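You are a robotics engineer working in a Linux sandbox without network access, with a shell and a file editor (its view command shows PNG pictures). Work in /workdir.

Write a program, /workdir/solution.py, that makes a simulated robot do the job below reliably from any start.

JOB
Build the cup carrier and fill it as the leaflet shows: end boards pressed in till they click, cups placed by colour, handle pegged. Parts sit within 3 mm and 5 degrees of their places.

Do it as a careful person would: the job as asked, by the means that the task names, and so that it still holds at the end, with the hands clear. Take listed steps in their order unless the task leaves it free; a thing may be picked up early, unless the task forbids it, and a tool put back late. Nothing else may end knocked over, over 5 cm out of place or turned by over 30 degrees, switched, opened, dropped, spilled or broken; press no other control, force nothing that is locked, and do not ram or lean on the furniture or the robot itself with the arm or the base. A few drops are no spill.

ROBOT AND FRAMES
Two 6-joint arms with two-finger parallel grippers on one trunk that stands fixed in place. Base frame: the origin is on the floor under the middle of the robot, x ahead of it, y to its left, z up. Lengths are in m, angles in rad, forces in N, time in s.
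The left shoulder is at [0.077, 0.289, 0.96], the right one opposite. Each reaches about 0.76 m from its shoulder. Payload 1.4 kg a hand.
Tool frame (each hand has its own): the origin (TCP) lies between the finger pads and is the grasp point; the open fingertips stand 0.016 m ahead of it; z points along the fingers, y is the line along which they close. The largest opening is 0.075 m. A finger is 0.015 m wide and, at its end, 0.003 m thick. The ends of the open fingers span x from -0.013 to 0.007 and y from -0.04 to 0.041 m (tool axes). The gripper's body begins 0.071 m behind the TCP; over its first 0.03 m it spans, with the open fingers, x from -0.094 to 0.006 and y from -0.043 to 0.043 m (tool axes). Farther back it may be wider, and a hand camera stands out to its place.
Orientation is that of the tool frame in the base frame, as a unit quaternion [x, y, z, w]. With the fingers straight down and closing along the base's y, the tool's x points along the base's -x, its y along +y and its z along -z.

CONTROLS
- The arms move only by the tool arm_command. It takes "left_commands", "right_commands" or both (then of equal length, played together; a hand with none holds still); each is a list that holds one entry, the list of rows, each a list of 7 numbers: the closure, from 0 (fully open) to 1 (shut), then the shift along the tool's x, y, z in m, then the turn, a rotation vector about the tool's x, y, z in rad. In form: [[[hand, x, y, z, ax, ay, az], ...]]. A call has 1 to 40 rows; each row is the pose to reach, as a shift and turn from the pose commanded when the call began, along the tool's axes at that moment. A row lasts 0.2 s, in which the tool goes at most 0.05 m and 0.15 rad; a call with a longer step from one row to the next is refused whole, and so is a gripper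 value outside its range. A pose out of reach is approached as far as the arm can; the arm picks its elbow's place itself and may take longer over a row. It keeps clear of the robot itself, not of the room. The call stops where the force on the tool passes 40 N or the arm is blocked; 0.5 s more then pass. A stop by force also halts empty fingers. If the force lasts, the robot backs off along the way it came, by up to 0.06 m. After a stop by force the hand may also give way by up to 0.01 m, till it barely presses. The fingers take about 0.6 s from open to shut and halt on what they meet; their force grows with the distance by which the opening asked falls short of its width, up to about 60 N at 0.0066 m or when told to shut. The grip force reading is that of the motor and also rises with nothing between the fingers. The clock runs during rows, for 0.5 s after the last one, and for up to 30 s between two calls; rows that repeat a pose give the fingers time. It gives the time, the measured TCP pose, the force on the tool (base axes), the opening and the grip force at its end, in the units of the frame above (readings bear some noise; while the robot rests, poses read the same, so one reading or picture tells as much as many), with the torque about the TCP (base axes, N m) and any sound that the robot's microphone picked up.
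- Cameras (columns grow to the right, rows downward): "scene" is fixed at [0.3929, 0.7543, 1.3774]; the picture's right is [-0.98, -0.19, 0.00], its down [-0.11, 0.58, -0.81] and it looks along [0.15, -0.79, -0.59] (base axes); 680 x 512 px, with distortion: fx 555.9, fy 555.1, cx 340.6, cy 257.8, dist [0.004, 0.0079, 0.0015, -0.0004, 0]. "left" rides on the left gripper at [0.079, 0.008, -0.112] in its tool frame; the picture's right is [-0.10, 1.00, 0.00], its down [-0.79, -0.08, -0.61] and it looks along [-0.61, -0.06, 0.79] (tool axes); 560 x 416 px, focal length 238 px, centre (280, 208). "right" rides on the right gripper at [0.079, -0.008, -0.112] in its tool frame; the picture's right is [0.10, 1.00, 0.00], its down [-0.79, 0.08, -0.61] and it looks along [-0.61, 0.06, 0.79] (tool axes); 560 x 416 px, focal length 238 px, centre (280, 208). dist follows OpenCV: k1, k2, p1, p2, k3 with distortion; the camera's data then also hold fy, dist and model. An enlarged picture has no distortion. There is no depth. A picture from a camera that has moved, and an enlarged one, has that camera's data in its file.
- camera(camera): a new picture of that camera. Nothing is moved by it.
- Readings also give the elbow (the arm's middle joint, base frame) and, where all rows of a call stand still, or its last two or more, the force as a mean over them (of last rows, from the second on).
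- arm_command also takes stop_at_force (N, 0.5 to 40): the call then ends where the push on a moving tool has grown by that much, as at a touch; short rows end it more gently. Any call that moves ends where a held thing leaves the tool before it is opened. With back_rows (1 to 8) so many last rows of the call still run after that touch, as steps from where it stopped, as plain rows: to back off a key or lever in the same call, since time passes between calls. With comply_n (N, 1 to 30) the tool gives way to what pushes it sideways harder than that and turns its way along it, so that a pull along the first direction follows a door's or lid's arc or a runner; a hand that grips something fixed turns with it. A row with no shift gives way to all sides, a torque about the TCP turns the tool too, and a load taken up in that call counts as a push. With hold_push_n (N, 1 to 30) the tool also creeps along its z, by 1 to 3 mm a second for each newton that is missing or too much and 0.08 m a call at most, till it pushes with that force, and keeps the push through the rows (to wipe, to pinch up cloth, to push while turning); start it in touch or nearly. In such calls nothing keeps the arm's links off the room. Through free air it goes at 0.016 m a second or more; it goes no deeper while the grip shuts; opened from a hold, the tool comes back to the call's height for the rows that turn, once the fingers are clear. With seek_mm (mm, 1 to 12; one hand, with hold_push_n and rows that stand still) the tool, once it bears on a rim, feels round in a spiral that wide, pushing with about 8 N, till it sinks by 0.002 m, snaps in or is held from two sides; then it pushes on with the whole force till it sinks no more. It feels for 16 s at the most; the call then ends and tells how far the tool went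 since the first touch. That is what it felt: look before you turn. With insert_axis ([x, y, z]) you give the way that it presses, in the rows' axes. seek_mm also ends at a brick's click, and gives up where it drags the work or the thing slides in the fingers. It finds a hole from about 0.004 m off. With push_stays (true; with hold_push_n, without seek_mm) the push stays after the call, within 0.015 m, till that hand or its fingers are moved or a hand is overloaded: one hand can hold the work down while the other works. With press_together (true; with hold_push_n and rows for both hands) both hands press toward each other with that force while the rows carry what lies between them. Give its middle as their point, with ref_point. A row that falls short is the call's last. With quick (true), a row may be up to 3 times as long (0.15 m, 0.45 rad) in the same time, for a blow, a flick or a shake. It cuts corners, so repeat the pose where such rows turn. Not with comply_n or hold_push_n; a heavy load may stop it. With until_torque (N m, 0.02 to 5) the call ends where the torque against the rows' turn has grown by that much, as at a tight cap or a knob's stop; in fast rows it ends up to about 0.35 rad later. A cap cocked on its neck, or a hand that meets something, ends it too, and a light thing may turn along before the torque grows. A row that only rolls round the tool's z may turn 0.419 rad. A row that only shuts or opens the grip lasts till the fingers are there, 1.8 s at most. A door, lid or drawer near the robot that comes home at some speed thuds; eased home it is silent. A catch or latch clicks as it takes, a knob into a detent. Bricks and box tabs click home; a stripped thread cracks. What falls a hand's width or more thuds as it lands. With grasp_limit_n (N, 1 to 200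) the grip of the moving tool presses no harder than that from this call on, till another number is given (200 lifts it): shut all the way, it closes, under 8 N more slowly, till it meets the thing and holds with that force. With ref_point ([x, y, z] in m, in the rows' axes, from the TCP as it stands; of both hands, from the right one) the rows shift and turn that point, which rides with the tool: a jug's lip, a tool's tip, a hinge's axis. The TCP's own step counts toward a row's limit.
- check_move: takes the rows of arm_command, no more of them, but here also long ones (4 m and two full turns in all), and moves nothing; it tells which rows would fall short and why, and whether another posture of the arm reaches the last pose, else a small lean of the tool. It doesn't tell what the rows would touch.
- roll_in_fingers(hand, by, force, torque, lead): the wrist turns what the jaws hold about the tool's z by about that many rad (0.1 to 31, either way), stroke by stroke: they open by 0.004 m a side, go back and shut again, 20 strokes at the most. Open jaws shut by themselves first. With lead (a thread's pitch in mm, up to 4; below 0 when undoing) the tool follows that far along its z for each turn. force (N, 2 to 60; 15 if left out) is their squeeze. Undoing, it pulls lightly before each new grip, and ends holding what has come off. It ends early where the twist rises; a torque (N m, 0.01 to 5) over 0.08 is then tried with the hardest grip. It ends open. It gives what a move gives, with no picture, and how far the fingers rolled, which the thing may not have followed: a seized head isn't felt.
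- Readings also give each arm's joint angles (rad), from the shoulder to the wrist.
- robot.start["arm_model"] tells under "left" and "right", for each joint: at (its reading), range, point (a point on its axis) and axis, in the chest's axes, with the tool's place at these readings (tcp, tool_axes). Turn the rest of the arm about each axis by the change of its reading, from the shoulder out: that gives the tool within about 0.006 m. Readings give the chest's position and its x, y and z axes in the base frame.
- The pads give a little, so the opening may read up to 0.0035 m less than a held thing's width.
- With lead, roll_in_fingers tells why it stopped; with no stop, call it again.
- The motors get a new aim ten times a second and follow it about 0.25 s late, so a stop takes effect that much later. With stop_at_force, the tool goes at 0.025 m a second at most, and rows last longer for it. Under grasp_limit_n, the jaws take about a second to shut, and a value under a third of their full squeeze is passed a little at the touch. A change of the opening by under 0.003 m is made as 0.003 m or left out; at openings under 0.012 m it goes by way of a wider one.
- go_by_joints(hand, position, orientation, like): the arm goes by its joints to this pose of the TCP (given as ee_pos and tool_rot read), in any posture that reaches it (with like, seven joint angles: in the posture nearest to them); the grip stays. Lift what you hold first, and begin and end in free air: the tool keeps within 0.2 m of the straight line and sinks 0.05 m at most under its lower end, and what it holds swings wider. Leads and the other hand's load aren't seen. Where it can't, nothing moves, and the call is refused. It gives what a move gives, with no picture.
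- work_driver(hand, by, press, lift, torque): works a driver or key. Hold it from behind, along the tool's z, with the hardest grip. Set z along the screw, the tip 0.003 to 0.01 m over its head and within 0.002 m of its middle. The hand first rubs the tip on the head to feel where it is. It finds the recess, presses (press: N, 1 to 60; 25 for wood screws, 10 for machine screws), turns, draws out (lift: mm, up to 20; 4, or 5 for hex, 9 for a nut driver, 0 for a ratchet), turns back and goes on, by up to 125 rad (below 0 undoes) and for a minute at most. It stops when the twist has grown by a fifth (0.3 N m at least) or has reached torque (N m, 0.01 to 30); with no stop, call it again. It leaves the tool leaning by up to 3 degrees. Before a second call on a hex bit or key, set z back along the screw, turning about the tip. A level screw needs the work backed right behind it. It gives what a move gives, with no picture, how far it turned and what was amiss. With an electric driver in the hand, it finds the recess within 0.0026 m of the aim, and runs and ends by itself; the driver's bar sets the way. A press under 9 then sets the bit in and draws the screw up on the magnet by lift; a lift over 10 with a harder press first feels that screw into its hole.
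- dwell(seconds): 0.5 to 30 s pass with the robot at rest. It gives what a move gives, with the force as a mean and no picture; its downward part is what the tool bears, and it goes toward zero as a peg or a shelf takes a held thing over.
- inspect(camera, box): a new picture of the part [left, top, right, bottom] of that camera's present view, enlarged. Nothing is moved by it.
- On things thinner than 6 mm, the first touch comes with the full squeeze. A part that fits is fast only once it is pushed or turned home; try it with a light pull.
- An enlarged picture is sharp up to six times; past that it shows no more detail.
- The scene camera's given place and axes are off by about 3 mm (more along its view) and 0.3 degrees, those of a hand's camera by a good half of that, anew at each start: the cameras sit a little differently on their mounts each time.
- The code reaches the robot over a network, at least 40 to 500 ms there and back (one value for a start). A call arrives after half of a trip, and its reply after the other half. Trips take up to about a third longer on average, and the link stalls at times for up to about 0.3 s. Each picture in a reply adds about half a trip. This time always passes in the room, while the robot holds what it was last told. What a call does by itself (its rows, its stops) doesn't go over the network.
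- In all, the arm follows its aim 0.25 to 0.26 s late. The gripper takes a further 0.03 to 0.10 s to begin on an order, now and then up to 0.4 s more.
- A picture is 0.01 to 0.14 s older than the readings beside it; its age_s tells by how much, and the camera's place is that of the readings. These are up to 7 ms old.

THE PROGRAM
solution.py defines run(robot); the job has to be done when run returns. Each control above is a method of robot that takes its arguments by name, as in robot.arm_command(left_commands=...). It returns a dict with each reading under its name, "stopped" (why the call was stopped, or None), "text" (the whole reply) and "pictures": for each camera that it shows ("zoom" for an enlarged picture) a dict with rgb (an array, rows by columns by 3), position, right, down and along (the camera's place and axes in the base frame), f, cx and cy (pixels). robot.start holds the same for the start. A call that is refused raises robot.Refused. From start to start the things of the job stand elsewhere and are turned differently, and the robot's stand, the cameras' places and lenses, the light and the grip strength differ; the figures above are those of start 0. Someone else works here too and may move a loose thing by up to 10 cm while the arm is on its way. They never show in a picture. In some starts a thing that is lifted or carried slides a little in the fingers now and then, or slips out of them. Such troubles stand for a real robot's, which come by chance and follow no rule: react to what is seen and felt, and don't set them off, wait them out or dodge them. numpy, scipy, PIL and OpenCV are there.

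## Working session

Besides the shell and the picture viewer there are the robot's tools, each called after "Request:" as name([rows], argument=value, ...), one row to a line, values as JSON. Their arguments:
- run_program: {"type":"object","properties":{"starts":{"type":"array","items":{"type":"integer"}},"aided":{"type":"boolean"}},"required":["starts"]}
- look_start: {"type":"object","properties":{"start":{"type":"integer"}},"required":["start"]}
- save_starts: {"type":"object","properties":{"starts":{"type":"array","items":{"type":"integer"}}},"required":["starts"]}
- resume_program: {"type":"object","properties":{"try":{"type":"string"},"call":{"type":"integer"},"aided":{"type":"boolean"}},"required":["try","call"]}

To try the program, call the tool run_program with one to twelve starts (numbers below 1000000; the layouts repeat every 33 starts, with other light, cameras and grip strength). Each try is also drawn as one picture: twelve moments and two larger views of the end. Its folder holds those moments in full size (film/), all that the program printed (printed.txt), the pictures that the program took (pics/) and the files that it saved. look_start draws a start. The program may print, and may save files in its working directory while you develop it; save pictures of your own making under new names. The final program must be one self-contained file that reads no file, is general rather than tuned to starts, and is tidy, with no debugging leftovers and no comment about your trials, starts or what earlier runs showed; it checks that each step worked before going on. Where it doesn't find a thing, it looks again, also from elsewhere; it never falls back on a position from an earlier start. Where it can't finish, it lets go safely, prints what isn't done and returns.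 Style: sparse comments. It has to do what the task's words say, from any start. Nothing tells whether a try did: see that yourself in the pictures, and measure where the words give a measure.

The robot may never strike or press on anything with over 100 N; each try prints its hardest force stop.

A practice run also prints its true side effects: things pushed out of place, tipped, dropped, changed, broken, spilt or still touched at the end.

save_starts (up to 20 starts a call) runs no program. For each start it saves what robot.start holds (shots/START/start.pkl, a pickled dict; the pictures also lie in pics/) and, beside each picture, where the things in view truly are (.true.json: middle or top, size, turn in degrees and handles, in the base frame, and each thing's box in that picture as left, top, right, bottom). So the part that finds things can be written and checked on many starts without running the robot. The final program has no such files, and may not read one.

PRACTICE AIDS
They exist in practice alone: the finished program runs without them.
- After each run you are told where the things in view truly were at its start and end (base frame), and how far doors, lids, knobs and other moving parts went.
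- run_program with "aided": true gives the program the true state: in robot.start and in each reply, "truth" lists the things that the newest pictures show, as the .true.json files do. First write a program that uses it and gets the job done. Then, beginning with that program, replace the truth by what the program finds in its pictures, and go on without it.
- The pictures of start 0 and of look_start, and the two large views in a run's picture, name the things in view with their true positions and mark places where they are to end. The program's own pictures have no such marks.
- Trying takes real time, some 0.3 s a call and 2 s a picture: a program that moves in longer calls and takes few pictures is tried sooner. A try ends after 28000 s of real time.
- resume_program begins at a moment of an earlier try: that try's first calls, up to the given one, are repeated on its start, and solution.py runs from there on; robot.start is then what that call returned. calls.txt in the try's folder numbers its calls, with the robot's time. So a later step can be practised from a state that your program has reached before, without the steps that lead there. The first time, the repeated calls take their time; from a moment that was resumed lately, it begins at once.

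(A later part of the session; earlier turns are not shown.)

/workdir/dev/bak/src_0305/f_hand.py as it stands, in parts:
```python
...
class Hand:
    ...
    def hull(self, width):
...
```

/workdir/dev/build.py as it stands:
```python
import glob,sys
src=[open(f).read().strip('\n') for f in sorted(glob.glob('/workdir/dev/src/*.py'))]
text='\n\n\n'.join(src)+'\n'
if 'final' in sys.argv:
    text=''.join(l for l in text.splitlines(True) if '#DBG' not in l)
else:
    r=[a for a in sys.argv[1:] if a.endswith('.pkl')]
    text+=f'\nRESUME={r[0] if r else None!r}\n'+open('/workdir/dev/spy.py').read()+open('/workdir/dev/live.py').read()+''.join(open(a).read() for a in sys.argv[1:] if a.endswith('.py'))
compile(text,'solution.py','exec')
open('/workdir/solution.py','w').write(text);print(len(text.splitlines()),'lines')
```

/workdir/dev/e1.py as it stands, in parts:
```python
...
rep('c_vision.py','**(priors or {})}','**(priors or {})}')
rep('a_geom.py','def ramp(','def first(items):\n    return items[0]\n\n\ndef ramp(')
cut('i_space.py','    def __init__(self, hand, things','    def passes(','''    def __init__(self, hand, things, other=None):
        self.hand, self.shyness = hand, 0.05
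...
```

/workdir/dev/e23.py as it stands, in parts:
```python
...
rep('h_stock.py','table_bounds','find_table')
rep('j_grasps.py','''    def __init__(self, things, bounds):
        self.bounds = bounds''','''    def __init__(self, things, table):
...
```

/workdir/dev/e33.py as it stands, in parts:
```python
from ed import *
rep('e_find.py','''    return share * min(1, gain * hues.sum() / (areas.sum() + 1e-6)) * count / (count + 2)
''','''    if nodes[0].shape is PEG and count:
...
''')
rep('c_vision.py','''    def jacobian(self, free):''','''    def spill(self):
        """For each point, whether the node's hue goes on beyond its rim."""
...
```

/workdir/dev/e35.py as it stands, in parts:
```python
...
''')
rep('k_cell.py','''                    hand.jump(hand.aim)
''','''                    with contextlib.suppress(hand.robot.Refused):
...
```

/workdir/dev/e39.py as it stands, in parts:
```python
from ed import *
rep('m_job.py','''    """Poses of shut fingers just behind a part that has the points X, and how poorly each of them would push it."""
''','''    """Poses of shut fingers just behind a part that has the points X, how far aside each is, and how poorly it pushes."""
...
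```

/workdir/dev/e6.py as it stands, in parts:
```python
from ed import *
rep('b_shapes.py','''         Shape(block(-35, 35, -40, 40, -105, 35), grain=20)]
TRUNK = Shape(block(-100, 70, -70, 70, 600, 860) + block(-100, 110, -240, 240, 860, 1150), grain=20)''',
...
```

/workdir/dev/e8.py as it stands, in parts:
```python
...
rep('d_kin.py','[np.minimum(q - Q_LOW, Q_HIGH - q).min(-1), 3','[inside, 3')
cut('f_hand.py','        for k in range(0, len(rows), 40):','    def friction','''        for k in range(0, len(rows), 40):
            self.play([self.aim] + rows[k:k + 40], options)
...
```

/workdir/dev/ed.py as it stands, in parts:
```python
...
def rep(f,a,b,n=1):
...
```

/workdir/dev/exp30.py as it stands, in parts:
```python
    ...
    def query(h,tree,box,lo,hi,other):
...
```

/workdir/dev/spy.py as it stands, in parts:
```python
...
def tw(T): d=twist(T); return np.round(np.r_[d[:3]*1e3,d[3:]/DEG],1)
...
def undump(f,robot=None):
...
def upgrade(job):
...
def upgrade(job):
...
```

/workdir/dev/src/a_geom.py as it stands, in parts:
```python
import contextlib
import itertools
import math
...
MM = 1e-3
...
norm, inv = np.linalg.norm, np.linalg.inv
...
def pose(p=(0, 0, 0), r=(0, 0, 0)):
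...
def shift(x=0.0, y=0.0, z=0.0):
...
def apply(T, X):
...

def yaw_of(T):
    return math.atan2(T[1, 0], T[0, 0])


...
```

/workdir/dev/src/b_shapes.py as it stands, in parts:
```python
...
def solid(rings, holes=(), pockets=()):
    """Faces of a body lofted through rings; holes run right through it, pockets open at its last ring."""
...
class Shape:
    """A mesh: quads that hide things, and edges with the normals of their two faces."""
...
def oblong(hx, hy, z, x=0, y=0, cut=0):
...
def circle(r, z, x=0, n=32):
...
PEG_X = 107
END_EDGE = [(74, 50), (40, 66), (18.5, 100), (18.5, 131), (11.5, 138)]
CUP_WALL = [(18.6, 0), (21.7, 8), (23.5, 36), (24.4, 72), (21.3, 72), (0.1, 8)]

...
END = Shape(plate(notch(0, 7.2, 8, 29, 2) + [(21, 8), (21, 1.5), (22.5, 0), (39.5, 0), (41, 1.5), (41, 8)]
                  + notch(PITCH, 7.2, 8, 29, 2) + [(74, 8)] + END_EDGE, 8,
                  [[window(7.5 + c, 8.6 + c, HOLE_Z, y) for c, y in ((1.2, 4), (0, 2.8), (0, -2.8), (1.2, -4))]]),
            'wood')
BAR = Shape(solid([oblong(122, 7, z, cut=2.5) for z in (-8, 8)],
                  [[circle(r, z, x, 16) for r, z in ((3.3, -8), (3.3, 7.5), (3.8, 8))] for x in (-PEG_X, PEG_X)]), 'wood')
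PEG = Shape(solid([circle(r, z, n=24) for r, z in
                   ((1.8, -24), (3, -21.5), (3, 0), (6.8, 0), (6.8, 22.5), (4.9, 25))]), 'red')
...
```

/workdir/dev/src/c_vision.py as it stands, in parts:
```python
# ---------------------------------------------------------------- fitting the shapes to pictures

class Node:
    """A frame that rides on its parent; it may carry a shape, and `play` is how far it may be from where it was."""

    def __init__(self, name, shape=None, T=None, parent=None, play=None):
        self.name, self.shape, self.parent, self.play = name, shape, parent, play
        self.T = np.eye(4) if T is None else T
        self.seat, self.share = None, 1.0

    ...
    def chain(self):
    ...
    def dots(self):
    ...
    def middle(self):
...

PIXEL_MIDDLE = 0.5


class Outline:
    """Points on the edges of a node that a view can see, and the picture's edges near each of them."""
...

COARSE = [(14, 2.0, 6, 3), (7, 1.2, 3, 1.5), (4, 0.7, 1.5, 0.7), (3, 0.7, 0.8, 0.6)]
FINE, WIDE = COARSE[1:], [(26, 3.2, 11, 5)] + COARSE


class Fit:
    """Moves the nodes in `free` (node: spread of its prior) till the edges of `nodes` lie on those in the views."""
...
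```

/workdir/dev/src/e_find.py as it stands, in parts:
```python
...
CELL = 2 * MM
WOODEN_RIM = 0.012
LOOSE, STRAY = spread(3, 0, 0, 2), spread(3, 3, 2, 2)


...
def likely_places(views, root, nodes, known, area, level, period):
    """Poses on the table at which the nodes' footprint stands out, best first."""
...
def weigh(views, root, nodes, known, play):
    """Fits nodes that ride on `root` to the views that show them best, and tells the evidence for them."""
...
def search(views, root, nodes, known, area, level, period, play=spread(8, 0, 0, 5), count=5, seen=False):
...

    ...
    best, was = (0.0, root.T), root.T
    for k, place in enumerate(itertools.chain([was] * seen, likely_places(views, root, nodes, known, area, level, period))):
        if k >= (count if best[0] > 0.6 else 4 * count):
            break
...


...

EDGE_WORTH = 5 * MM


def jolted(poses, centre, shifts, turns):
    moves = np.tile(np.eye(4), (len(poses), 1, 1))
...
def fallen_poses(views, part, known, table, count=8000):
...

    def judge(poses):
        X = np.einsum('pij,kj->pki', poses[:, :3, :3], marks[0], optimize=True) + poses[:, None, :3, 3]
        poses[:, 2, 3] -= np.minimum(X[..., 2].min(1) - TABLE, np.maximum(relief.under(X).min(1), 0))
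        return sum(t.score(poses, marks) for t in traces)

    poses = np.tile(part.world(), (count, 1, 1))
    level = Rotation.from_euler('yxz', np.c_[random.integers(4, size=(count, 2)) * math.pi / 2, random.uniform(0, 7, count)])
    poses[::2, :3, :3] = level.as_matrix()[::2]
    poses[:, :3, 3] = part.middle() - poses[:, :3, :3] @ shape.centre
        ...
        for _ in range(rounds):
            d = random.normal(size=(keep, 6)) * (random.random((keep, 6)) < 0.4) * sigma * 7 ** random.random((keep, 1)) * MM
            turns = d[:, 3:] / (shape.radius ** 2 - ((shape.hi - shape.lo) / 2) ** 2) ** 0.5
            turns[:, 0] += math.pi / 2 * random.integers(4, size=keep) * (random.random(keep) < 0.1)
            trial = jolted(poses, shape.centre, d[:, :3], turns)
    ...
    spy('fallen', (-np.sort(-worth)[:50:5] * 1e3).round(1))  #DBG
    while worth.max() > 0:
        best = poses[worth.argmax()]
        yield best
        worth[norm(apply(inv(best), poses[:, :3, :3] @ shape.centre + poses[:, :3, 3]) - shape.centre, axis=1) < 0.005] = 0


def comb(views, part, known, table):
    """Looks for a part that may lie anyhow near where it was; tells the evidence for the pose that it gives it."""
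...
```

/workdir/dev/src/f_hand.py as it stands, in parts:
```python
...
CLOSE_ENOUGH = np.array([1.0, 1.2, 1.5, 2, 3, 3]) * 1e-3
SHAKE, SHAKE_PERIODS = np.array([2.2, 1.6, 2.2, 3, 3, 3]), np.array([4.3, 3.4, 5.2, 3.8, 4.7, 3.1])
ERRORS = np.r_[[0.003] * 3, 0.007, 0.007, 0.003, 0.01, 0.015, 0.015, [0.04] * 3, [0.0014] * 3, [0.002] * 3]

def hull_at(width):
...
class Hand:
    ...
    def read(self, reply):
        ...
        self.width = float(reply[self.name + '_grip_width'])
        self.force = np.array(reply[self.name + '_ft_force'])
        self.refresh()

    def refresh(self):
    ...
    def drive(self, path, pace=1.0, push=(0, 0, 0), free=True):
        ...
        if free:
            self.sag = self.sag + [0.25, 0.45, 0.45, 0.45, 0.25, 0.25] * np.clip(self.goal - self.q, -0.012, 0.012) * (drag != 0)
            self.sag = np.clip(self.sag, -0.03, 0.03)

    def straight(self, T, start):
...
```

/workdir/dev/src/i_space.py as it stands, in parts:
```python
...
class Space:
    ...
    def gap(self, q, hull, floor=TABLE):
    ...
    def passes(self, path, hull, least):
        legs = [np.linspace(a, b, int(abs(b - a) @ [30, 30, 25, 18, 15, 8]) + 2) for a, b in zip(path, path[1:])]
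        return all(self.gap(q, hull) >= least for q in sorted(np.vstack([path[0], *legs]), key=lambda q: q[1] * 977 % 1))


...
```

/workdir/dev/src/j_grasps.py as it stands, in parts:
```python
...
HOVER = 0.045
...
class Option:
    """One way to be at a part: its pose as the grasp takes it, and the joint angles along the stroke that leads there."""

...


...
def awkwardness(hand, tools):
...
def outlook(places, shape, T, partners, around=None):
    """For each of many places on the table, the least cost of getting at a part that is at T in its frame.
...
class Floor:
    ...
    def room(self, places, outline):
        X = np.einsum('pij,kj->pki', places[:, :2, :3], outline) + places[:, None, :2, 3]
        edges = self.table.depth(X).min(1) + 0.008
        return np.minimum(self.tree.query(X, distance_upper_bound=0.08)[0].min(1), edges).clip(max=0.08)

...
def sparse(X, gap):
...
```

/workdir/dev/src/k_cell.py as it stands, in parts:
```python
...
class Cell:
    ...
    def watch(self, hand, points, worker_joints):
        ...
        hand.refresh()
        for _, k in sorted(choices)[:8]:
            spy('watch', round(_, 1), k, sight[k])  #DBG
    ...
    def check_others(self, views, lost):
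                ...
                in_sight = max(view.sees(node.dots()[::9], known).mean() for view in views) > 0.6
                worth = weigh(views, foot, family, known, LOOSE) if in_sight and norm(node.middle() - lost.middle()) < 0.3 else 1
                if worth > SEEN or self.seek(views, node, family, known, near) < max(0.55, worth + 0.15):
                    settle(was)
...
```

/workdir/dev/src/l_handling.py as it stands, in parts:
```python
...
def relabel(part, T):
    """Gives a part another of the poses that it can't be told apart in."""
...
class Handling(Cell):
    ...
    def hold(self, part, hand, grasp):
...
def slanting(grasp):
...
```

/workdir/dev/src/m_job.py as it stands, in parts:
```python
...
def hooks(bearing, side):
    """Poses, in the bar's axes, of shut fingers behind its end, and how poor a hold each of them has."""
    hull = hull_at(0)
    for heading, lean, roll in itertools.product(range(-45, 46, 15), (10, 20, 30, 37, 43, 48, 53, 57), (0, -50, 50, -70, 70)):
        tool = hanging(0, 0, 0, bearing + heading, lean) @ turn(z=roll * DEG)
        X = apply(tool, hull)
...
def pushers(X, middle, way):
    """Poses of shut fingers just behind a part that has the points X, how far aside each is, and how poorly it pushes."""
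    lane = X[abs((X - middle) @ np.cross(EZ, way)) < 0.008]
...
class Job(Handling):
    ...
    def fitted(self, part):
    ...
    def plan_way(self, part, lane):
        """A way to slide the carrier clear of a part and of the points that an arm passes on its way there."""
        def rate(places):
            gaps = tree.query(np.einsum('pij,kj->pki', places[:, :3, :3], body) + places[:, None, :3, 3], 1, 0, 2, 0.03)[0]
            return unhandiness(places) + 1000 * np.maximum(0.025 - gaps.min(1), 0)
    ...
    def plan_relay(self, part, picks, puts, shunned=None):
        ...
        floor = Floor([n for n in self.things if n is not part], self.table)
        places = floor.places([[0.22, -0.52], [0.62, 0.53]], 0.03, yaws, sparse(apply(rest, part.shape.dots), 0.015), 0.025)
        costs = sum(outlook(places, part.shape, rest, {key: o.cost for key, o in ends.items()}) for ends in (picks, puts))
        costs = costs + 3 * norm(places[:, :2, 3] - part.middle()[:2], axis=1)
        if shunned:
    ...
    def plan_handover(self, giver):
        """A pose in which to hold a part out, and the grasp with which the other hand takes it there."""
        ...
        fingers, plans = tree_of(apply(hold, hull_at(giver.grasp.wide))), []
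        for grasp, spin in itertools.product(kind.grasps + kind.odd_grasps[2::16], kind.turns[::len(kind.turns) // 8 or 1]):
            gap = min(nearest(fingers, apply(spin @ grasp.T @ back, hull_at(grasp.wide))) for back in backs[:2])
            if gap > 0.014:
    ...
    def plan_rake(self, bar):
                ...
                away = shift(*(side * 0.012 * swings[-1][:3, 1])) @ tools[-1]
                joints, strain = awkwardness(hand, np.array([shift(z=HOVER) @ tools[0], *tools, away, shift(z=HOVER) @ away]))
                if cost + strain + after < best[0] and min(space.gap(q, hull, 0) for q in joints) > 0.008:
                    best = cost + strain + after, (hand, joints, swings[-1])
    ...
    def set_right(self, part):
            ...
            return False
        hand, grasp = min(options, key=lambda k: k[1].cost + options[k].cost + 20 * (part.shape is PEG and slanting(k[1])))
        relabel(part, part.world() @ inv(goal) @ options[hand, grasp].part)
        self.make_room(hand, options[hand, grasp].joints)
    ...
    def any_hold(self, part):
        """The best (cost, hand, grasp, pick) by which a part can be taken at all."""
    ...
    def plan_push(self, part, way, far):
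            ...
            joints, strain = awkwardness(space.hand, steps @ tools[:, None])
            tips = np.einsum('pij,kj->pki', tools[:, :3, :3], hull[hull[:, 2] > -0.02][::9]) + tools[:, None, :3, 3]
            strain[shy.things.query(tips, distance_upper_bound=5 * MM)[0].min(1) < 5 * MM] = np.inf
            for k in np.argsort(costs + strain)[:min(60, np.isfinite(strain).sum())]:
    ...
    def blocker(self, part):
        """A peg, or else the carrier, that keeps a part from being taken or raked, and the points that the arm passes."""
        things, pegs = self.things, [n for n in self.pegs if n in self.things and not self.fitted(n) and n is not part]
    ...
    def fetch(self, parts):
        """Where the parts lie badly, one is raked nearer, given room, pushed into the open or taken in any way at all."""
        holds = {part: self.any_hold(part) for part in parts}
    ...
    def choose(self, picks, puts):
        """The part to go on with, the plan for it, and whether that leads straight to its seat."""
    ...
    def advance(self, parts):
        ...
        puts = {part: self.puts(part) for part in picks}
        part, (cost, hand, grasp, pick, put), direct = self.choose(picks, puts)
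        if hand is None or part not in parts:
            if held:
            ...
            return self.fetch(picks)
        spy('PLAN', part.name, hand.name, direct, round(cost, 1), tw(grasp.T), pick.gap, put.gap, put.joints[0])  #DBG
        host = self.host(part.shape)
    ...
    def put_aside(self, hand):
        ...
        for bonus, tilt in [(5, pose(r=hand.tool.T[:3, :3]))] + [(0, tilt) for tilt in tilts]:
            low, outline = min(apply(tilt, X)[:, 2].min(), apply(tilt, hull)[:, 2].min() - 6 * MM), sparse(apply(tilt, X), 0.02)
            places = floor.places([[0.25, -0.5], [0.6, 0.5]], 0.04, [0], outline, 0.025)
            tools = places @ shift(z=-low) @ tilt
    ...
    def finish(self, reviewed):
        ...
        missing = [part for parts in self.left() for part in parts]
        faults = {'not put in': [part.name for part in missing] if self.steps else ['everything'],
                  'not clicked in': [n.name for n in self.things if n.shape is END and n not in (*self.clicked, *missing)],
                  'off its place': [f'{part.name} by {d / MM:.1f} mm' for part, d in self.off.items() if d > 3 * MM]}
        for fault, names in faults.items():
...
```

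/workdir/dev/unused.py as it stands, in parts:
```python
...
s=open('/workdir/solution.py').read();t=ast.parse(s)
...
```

```bash
cd /workdir/dev; cat > e40.py <<'E'
from ed import *
rep('a_geom.py','''def yaw_of(T):''','''def apply_each(poses, X):
    return np.einsum('pij,kj->pki', poses[:, :3, :3], X, optimize=True) + poses[:, None, :3, 3]


def yaw_of(T):''')
rep('a_geom.py','import contextlib\n','"""Builds the cup carrier, fills it and pegs its handle, guided by the two hand cameras."""\nimport contextlib\n')
rep('b_shapes.py','''BAR = Shape(solid([oblong(122, 7, z, cut=2.5) for z in (-8, 8)],
                  [[circle(r, z, x, 16) for r, z in ((3.3, -8), (3.3, 7.5), (3.8, 8))] for x in (-PEG_X, PEG_X)]), 'wood')''',
'''BAR = Shape(solid([oblong(122, 7, z, cut=2.5) for z in (-8, 8)],
                  [[circle(r, z, x, 16) for r, z in BORE] for x in (-PEG_X, PEG_X)]), 'wood')''')
rep('b_shapes.py','''CUP_WALL = ''','''BORE = [(3.3, -8), (3.3, 7.5), (3.8, 8)]
CUP_WALL = ''')
rep('c_vision.py','''PIXEL_MIDDLE = 0.5


''','')
rep('c_vision.py','''COARSE = [(14, 2.0, 6, 3), (7, 1.2, 3, 1.5), (4, 0.7, 1.5, 0.7), (3, 0.7, 0.8, 0.6)]
FINE, WIDE = COARSE[1:], [(26, 3.2, 11, 5)] + COARSE


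''','')
rep('c_vision.py','''to pictures

class Node''','''to pictures

PIXEL_MIDDLE = 0.5
# The stages of a fit, in pixels: how far it looks for an edge, its blur, and its first and last tolerance.
COARSE = [(14, 2.0, 6, 3), (7, 1.2, 3, 1.5), (4, 0.7, 1.5, 0.7), (3, 0.7, 0.8, 0.6)]
FINE, WIDE = COARSE[1:], [(26, 3.2, 11, 5)] + COARSE


class Node''')
rep('e_find.py','''EDGE_WORTH = 5 * MM


''','')
rep('e_find.py','''WOODEN_RIM = 0.012
''','''WOODEN_RIM = 0.012
EDGE_WORTH = 5 * MM
''')
rep('e_find.py','''    for k, place in enumerate(itertools.chain([was] * seen, likely_places(views, root, nodes, known, area, level, period))):
''','''    places = itertools.chain([was] * seen, likely_places(views, root, nodes, known, area, level, period))
    for k, place in enumerate(places):
''')
rep('e_find.py','''    level = Rotation.from_euler('yxz', np.c_[random.integers(4, size=(count, 2)) * math.pi / 2, random.uniform(0, 7, count)])
''','''    quarters = random.integers(4, size=(count, 2)) * math.pi / 2
    level = Rotation.from_euler('yxz', np.c_[quarters, random.uniform(0, 7, count)])
''')
rep('e_find.py','''            d = random.normal(size=(keep, 6)) * (random.random((keep, 6)) < 0.4) * sigma * 7 ** random.random((keep, 1)) * MM
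''','''            d = random.normal(size=(keep, 6)) * (random.random((keep, 6)) < 0.4)
            d *= sigma * 7 ** random.random((keep, 1)) * MM
''')
rep('e_find.py','''        X = np.einsum('pij,kj->pki', poses[:, :3, :3], marks[0], optimize=True) + poses[:, None, :3, 3]
''','''        X = apply_each(poses, marks[0])
''')
rep('e_find.py','''    while worth.max() > 0:
        best = poses[worth.argmax()]
        yield best
        worth[norm(apply(inv(best), poses[:, :3, :3] @ shape.centre + poses[:, :3, 3]) - shape.centre, axis=1) < 0.005] = 0
''','''    middles = apply_each(poses, [shape.centre])[:, 0]
    while worth.max() > 0:
        best = worth.argmax()
        yield poses[best]
        worth[norm(middles - middles[best], axis=1) < 0.005] = 0
''')
rep('f_hand.py','''            self.sag = self.sag + [0.25, 0.45, 0.45, 0.45, 0.25, 0.25] * np.clip(self.goal - self.q, -0.012, 0.012) * (drag != 0)
            self.sag = np.clip(self.sag, -0.03, 0.03)
''','''            shortfall = np.clip(self.goal - self.q, -0.012, 0.012) * (drag != 0)
            self.sag = np.clip(self.sag + SAG_GAIN * shortfall, -0.03, 0.03)
''')
rep('f_hand.py','''SHAKE, SHAKE_PERIODS''','''SAG_GAIN = np.array([0.25, 0.45, 0.45, 0.45, 0.25, 0.25])
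SHAKE, SHAKE_PERIODS''')
rep('f_hand.py','''ERRORS = np.r_''','''# How far an arm may be off: its shoulder's pose, its joint readings, its camera's pose.
ERRORS = np.r_''')
rep('f_hand.py','''_ft_force'])
''','''_ft_force'])  #DBG
''')
rep('i_space.py','''        return all(self.gap(q, hull) >= least for q in sorted(np.vstack([path[0], *legs]), key=lambda q: q[1] * 977 % 1))
''','''        shuffled = np.random.default_rng(0).permutation(np.vstack([path[0], *legs]))
        return all(self.gap(q, hull) >= least for q in shuffled)
''')
rep('j_grasps.py','''"""One way to be at a part: its pose as the grasp takes it, and the joint angles along the stroke that leads there."""''',
'''"""One way to be at a part: its pose as the grasp takes it, and the joint angles along the stroke there."""''')
rep('j_grasps.py','''        X = np.einsum('pij,kj->pki', places[:, :2, :3], outline) + places[:, None, :2, 3]
''','''        X = apply_each(places, outline)[..., :2]
''')
rep('k_cell.py','''                worth = weigh(views, foot, family, known, LOOSE) if in_sight and norm(node.middle() - lost.middle()) < 0.3 else 1
''','''                suspect = in_sight and norm(node.middle() - lost.middle()) < 0.3
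                worth = weigh(views, foot, family, known, LOOSE) if suspect else 1
''')
rep('m_job.py','''    hull = hull_at(0)
    for heading, lean, roll in itertools.product(range(-45, 46, 15), (10, 20, 30, 37, 43, 48, 53, 57), (0, -50, 50, -70, 70)):
''','''    hull, leans = hull_at(0), (10, 20, 30, 37, 43, 48, 53, 57)
    for heading, lean, roll in itertools.product(range(-45, 46, 15), leans, (0, -50, 50, -70, 70)):
''')
rep('m_job.py','''"""Poses of shut fingers just behind a part that has the points X, how far aside each is, and how poorly it pushes."""''',
'''"""Poses of shut fingers just behind the points X of a part, how far aside each is, and how poorly it pushes."""''')
rep('m_job.py','''tree.query(np.einsum('pij,kj->pki', places[:, :3, :3], body) + places[:, None, :3, 3], 1, 0, 2, 0.03)[0]''','''tree.query(apply_each(places, body), distance_upper_bound=0.03)[0]''')
rep('m_job.py','''        places = floor.places([[0.22, -0.52], [0.62, 0.53]], 0.03, yaws, sparse(apply(rest, part.shape.dots), 0.015), 0.025)
        costs = sum(outlook(places, part.shape, rest, {key: o.cost for key, o in ends.items()}) for ends in (picks, puts))
''','''        outline = sparse(apply(rest, part.shape.dots), 0.015)
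        places = floor.places([[0.22, -0.52], [0.62, 0.53]], 0.03, yaws, outline, 0.025)
        costs = sum(outlook(places, part.shape, rest, {k: o.cost for k, o in ends.items()}) for ends in (picks, puts))
''')
rep('m_job.py','''        for grasp, spin in itertools.product(kind.grasps + kind.odd_grasps[2::16], kind.turns[::len(kind.turns) // 8 or 1]):
''','''        spins = kind.turns[::len(kind.turns) // 8 or 1]
        for grasp, spin in itertools.product(kind.grasps + kind.odd_grasps[2::16], spins):
''')
rep('m_job.py','''                joints, strain = awkwardness(hand, np.array([shift(z=HOVER) @ tools[0], *tools, away, shift(z=HOVER) @ away]))
''','''                stroke = np.array([shift(z=HOVER) @ tools[0], *tools, away, shift(z=HOVER) @ away])
                joints, strain = awkwardness(hand, stroke)
''')
rep('m_job.py','''        hand, grasp = min(options, key=lambda k: k[1].cost + options[k].cost + 20 * (part.shape is PEG and slanting(k[1])))
''','''        unfit = 20 * (part.shape is PEG)
        hand, grasp = min(options, key=lambda k: k[1].cost + options[k].cost + unfit * slanting(k[1]))
''')
rep('m_job.py','''"""A peg, or else the carrier, that keeps a part from being taken or raked, and the points that the arm passes."""''',
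'''"""A peg, or else the carrier, that keeps a part from being taken or raked, and the points the arm passes."""''')
rep('m_job.py','''"""Where the parts lie badly, one is raked nearer, given room, pushed into the open or taken in any way at all."""''',
'''"""Where the parts lie badly, one is raked nearer, given room, pushed into the open or taken anyhow."""''')
rep('m_job.py','''            low, outline = min(apply(tilt, X)[:, 2].min(), apply(tilt, hull)[:, 2].min() - 6 * MM), sparse(apply(tilt, X), 0.02)
''','''            low = min(apply(tilt, X)[:, 2].min(), apply(tilt, hull)[:, 2].min() - 6 * MM)
            outline = sparse(apply(tilt, X), 0.02)
''')
rep('m_job.py','''        faults = {'not put in': [part.name for part in missing] if self.steps else ['everything'],
                  'not clicked in': [n.name for n in self.things if n.shape is END and n not in (*self.clicked, *missing)],
''','''        boards = [n for n in self.things if n.shape is END and n not in missing]
        faults = {'not put in': [part.name for part in missing] if self.steps else ['everything'],
                  'not clicked in': [n.name for n in boards if n not in self.clicked],
''')
rep('m_job.py','''            tips = np.einsum('pij,kj->pki', tools[:, :3, :3], hull[hull[:, 2] > -0.02][::9]) + tools[:, None, :3, 3]
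''','''            tips = apply_each(tools, hull[hull[:, 2] > -0.02][::9])
''')
rep('m_job.py','''        part, (cost, hand, grasp, pick, put), direct = self.choose(picks, puts)
''','''        part, (_, hand, grasp, pick, put), direct = self.choose(picks, puts)
''')
rep('m_job.py','''direct, round(cost, 1), tw(grasp.T), pick.gap''','''direct, round(_, 1), tw(grasp.T), pick.gap''')
rep('k_cell.py','''        for _, k in sorted(choices)[:8]:''','''        for _, k in sorted(choices)[:8]:''')
E
python e40.py && python unused.py; grep -n '.\{121,\}' src/*.py | grep -v '#DBG'; grep -n einsum src/*.py; cat > exp42.py <<'E'

_nudge=Job.plan_nudge
Job.plan_nudge=lambda s,p,l: _nudge(s,p,l) if s.shoved else None
_any=Job.any_hold
E
python build.py /workdir/runs/040_start129/ck0847.pkl exp42.py; head -30 ../runs/041_start129/log.txt | cut -c1-200
```

```text
2861 lines
bias 2009 {'depth'}
bring_home 2211 {'goes'}
attrs set()
undefined set()
src/a_geom.py:98:    return np.einsum('pij,kj->pki', poses[:, :3, :3], X, optimize=True) + poses[:, None, :3, 3]
src/e_find.py:178:        P, n1, n2, way = (np.einsum('pij,kj->pki', T[:, :3, :3], m, optimize=True) for m in marks)
3006 lines
847 0s checkpoint
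847 0s SALVAGE peg inf None
847 0s nudge 0 0.035 31.3 right
847 0s nudge 0 0.07 30.1 right
847 0s nudge 180 0.035 12.3 right
847 0s nudge 180 0.07 6.7 right
848 1567s travel right [0, 1, 0]
850 1573s look [4.0] [0.83] 2 [ 0.8 -0.3 -0.8 -0.  -0.   0.1] [1.24, 1.25, 1.25] 0.85 [0.85]
855 1584s again peg 1 0.77 [ 0.4781 -0.4023  0.7368]
855 1584s checkpoint
855 1584s PLAN peg right False 13.4 [-10.    0.    0.3   0.   60.    0. ] 0.008725457082410725 0.019652885682969634 [ 1.0328  1.0261  1.2494  0.3115  1.3783 -0.3925]
856 1587s travel right [0, 1, 0]
858 1592s look [2.0] [0.85] 1 [ 0.9  1.   1.2 -0.1  0.   0.1] [1.27, 1.27, 1.27] 0.85 [0.85]
860 1593s look [4.0] [0.85] 0 [ 0.2  0.2  0.5  0.1 -0.  -0. ] [1.26, 1.26, 1.27] 0.84 [0.84]
861 1595s at [ 0.8  0.2  0.4 -0.1  0.1 -0.1]
862 1597s shut 0.0127 [ 0.5 -0.1  0.4  0.  -0.  -0.2]
863 1599s travel left [0, 1, 0]
864 1605s travel right [1, 2, 5]
868 1619s look [2.6] [0.84] 5 [ 2.7 -2.2  1.2  0.1  0.1  0.2] [1.16, 1.24, 1.26] 0.85 [0.85]
875 1629s look [4.0] [0.88] 1 [-0.1  0.2 -1.1  0.  -0.4 -0. ] [1.32, 1.32, 1.32] 0.88 [0.88]
875 1629s checkpoint
875 1629s PLAN peg left True 5.6 [-10.    0.   24.7   0.  122.    0. ] 0.02059914671297136 0.00983958175852588 [ 0.2177  0.2143  2.1819  0.1282  0.7402 -0.7345]
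875 1629s travel right [3, 2, 1]
879 1644s travel left [0, 1, 0]
881 1650s look [1.7] [0.86] 11 [ 1.7 -0.5  1.2  0.1 -0.1  0. ] [1.25, 1.28, 1.29] 0.86 [0.86]
883 1651s look [4.0] [0.87] 0 [ 0.4 -0.  -0.3  0.   0.   0. ] [1.3, 1.31, 1.31] 0.87 [0.87]
884 1653s at [ 1.   2.2 -1.  -0.3  0.1 -0. ]
885 1656s shut 0.0127 [ 0.9  0.7 -1.2 -0.1  0.3 -0. ]
886 1658s travel left [1, 2, 1]
890 1672s watch 1.5 2052 [ 0.1245  0.164  -0.1419]
```

Request:
resume_program(try="040_start129", call=847, aided=true)

```text
start 129: the program ran to its end; ended at 1751 s after 115 calls; force stops 0; side effects: none; picture: runs/042_start129/film.png
truly, at the start (base frame, m): carrier base middle [0.486, 0.013, 0.737], turned -13.0 degrees; long slat middle [0.491, 0.253, 0.761], turned -32.0 degrees; long slat middle [0.472, 0.222, 0.761], turned -32.0 degrees; long slat middle [0.453, 0.192, 0.761], turned -32.0 degrees; cross slat middle [0.53, 0.314, 0.757], turned -122.0 degrees; cross slat middle [0.511, 0.283, 0.757], turned -122.0 degrees; tall tea cup middle [0.359, -0.141, 0.766], turned 34.0 degrees; tall tea cup middle [0.485, -0.298, 0.766], turned 173.0 degrees; tall tea cup middle [0.393, -0.229, 0.766], turned 116.0 degrees; tall tea cup middle [0.593, -0.171, 0.766], turned -91.0 degrees; tall tea cup middle [0.484, -0.165, 0.766], turned 8.0 degrees; tall tea cup middle [0.57, -0.292, 0.766], turned 11.0 degrees; handle bar middle [0.691, -0.319, 0.738], turned -74.0 degrees; handle peg middle [0.527, -0.377, 0.737], turned 114.0 degrees; handle peg middle [0.567, -0.384, 0.737], turned 104.0 degrees; end board middle [0.568, 0.375, 0.805], turned -122.0 degrees
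truly, at the end (base frame, m): carrier base middle [0.444, 0.008, 0.737], turned -73.0 degrees; long slat middle [0.444, 0.007, 0.761], turned -73.0 degrees; long slat middle [0.384, -0.011, 0.761], turned -73.0 degrees; long slat middle [0.503, 0.025, 0.761], turned -73.0 degrees; cross slat middle [0.452, -0.022, 0.765], turned -73.0 degrees; cross slat middle [0.434, 0.037, 0.765], turned -73.0 degrees; tall tea cup middle [0.491, -0.042, 0.78], turned 78.0 degrees; tall tea cup middle [0.396, 0.059, 0.78], turned -111.0 degrees; tall tea cup middle [0.414, 0.0, 0.78], turned -168.0 degrees; tall tea cup middle [0.474, 0.017, 0.78], turned -44.0 degrees; tall tea cup middle [0.433, -0.06, 0.78], turned 143.0 degrees; tall tea cup middle [0.455, 0.076, 0.78], turned 40.0 degrees; handle bar middle [0.443, 0.008, 0.857], turned -73.0 degrees; handle peg middle [0.474, -0.094, 0.866], turned 175.0 degrees; handle peg middle [0.413, 0.11, 0.866], turned -170.0 degrees; end board middle [0.471, -0.081, 0.806], turned 107.0 degrees
the carrier is built, filled and pegged
```

```bash
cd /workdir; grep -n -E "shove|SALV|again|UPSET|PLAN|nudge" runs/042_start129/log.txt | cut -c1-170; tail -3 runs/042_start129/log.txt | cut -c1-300
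```

```text
2:847 0s SALVAGE peg inf None
3:847 0s shove 3.9750276575308345 [-0.0009 -1.     -0.    ]
6:855 1569s again peg block 1 0.82 [ 0.5573 -0.4441  0.745 ]
8:855 1569s PLAN peg right False 13.4 [-12.    2.    0.5 -69.3  69.3 -69.3] 0.014550239848115074 0.021951806988384726 [-0.2242  0.7589  1.716   0.3943  1.5573 -0.1284]
18:876 1608s PLAN peg right True 7.6 [-10.    0.   24.7   0.  122.    0. ] 0.020599146461603657 0.005283676216550002 [ 0.6914  0.6028  1.6333  0.0789  0.8283 -0.6602]
32:897 1659s      again [-0.2  0.1 28.5  0.1 -0.1  0.2] [ 0.6 -0.1 -0.1]
960 1740s travel left [0, 1, 0]
961 1746s travel right [0, 1, 0]
962 1751s end 236 21
```

View /workdir/runs/042_start129/film.png

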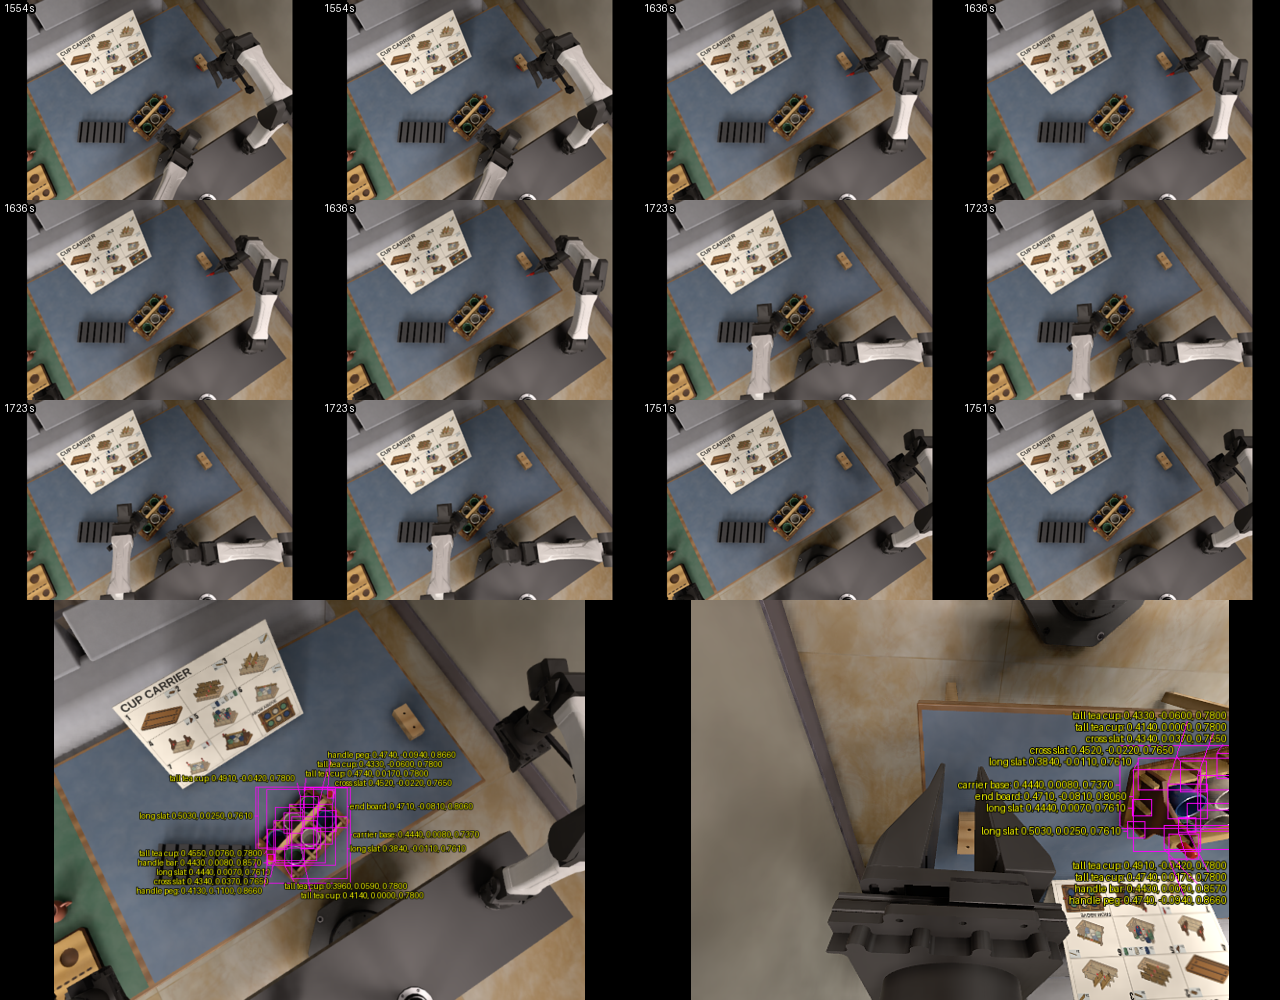

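```bash
cd /workdir/dev; export OMP_NUM_THREADS=1; (timeout 500 python off2.py "[21]" > o1.txt 2>&1 &) ; ls ../runs/*/find*.pkl | head -5; cat > t118.py <<'E'
from dbg import *
import glob,time
f=sorted(glob.glob('../runs/042*/find*.pkl'))[0]
views,family,known=undump(f)
job,_=undump(sorted(glob.glob('../runs/042*/ck*.pkl'))[0]);upgrade(job)
peg=[n for n in known if n.shape is PEG and n.middle()[2]<.75][0]
print(peg.middle());t=time.time()
print(comb(views,peg,[n for n in known+family if n is not peg],job.table),peg.middle(),time.time()-t)
job,_=undump(sorted(glob.glob('../runs/042*/ck*.pkl'))[1]);upgrade(job)
p=[n for n in job.pegs if not job.fitted(n)][0]
print(job.plan_way(p,p.dots()+[0,0.3,0.05]) is not None)
c,h,g,pick=job.any_hold(p);relabel(p,pick.part);h.q=pick.joints[0];h.refresh();job.hold(p,h,g)
print(job.plan_handover(h) is not None)
h.slide=lambda *a,**k:print('slide');h.drive=lambda *a,**k:print('drive');job.follow=lambda *a:print('follow');job.empty=lambda h:print('empty')
job.put_aside(h)
E
python t118.py; sleep 100; tail -15 o1.txt | cut -c1-200
```

```text
../runs/035_start90/find0040.pkl
../runs/035_start90/find0044.pkl
../runs/035_start90/find0052.pkl
../runs/035_start90/find0055.pkl
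../runs/035_start90/find0593.pkl
[ 0.5387 -0.3981  0.7368]
  . fallen [7.1 7.1 7.1 7.  7.  7.  7.  7.  6.9 6.9]
0.801454262772053 [ 0.5385 -0.3983  0.7357] 1.625622272491455
  . drag 10.9 2.3 (array([443.6,   1.7, 730. ,   0. ,  -0. , 105.8]), array([400. ,   0. , 730. ,  -0. ,  -0. ,  90.8]), 'end board', 'left')
True
  . handover 23.7 [ 11.5   0.    6.   -0.  -90.   -0. ] [ 0.5633 -0.0536  2.5284 -0.8547  1.3425  1.5116] [ 0.6524 -0.1225  2.495  -0.7499  1.4463  0.146 ]
True
  . travel left [0, 1, 0]
follow
  . travel right [2, 2, 0]
follow
slide
empty
```

```bash
cd /workdir/dev; sleep 60; tail -8 o1.txt | cut -c1-200; pgrep -f off2; cp -r src bak/src_043; python build.py; cd ../runs; find 035* 036* 03[1-4]* -name 'look*.pkl' -delete -o -name 'find*.pkl' -delete; du -sh .
```

```text
21 [0.55,0.01,165] Ll5 [0.52,0.00,135] Ll4 Ll4 [0.54,0.04,105] [0.44,0.02,90] RAKEl Xl5 ~Xl5 Xl4 El3 El2 cr3 cr4 cr2 cr3 cr9 ~cr3 cr5 RAKEr ~Bl5 Br8 ~pr7 pr6 ~pr7 pr7 (119s)
3002 lines
1.9G	.
```

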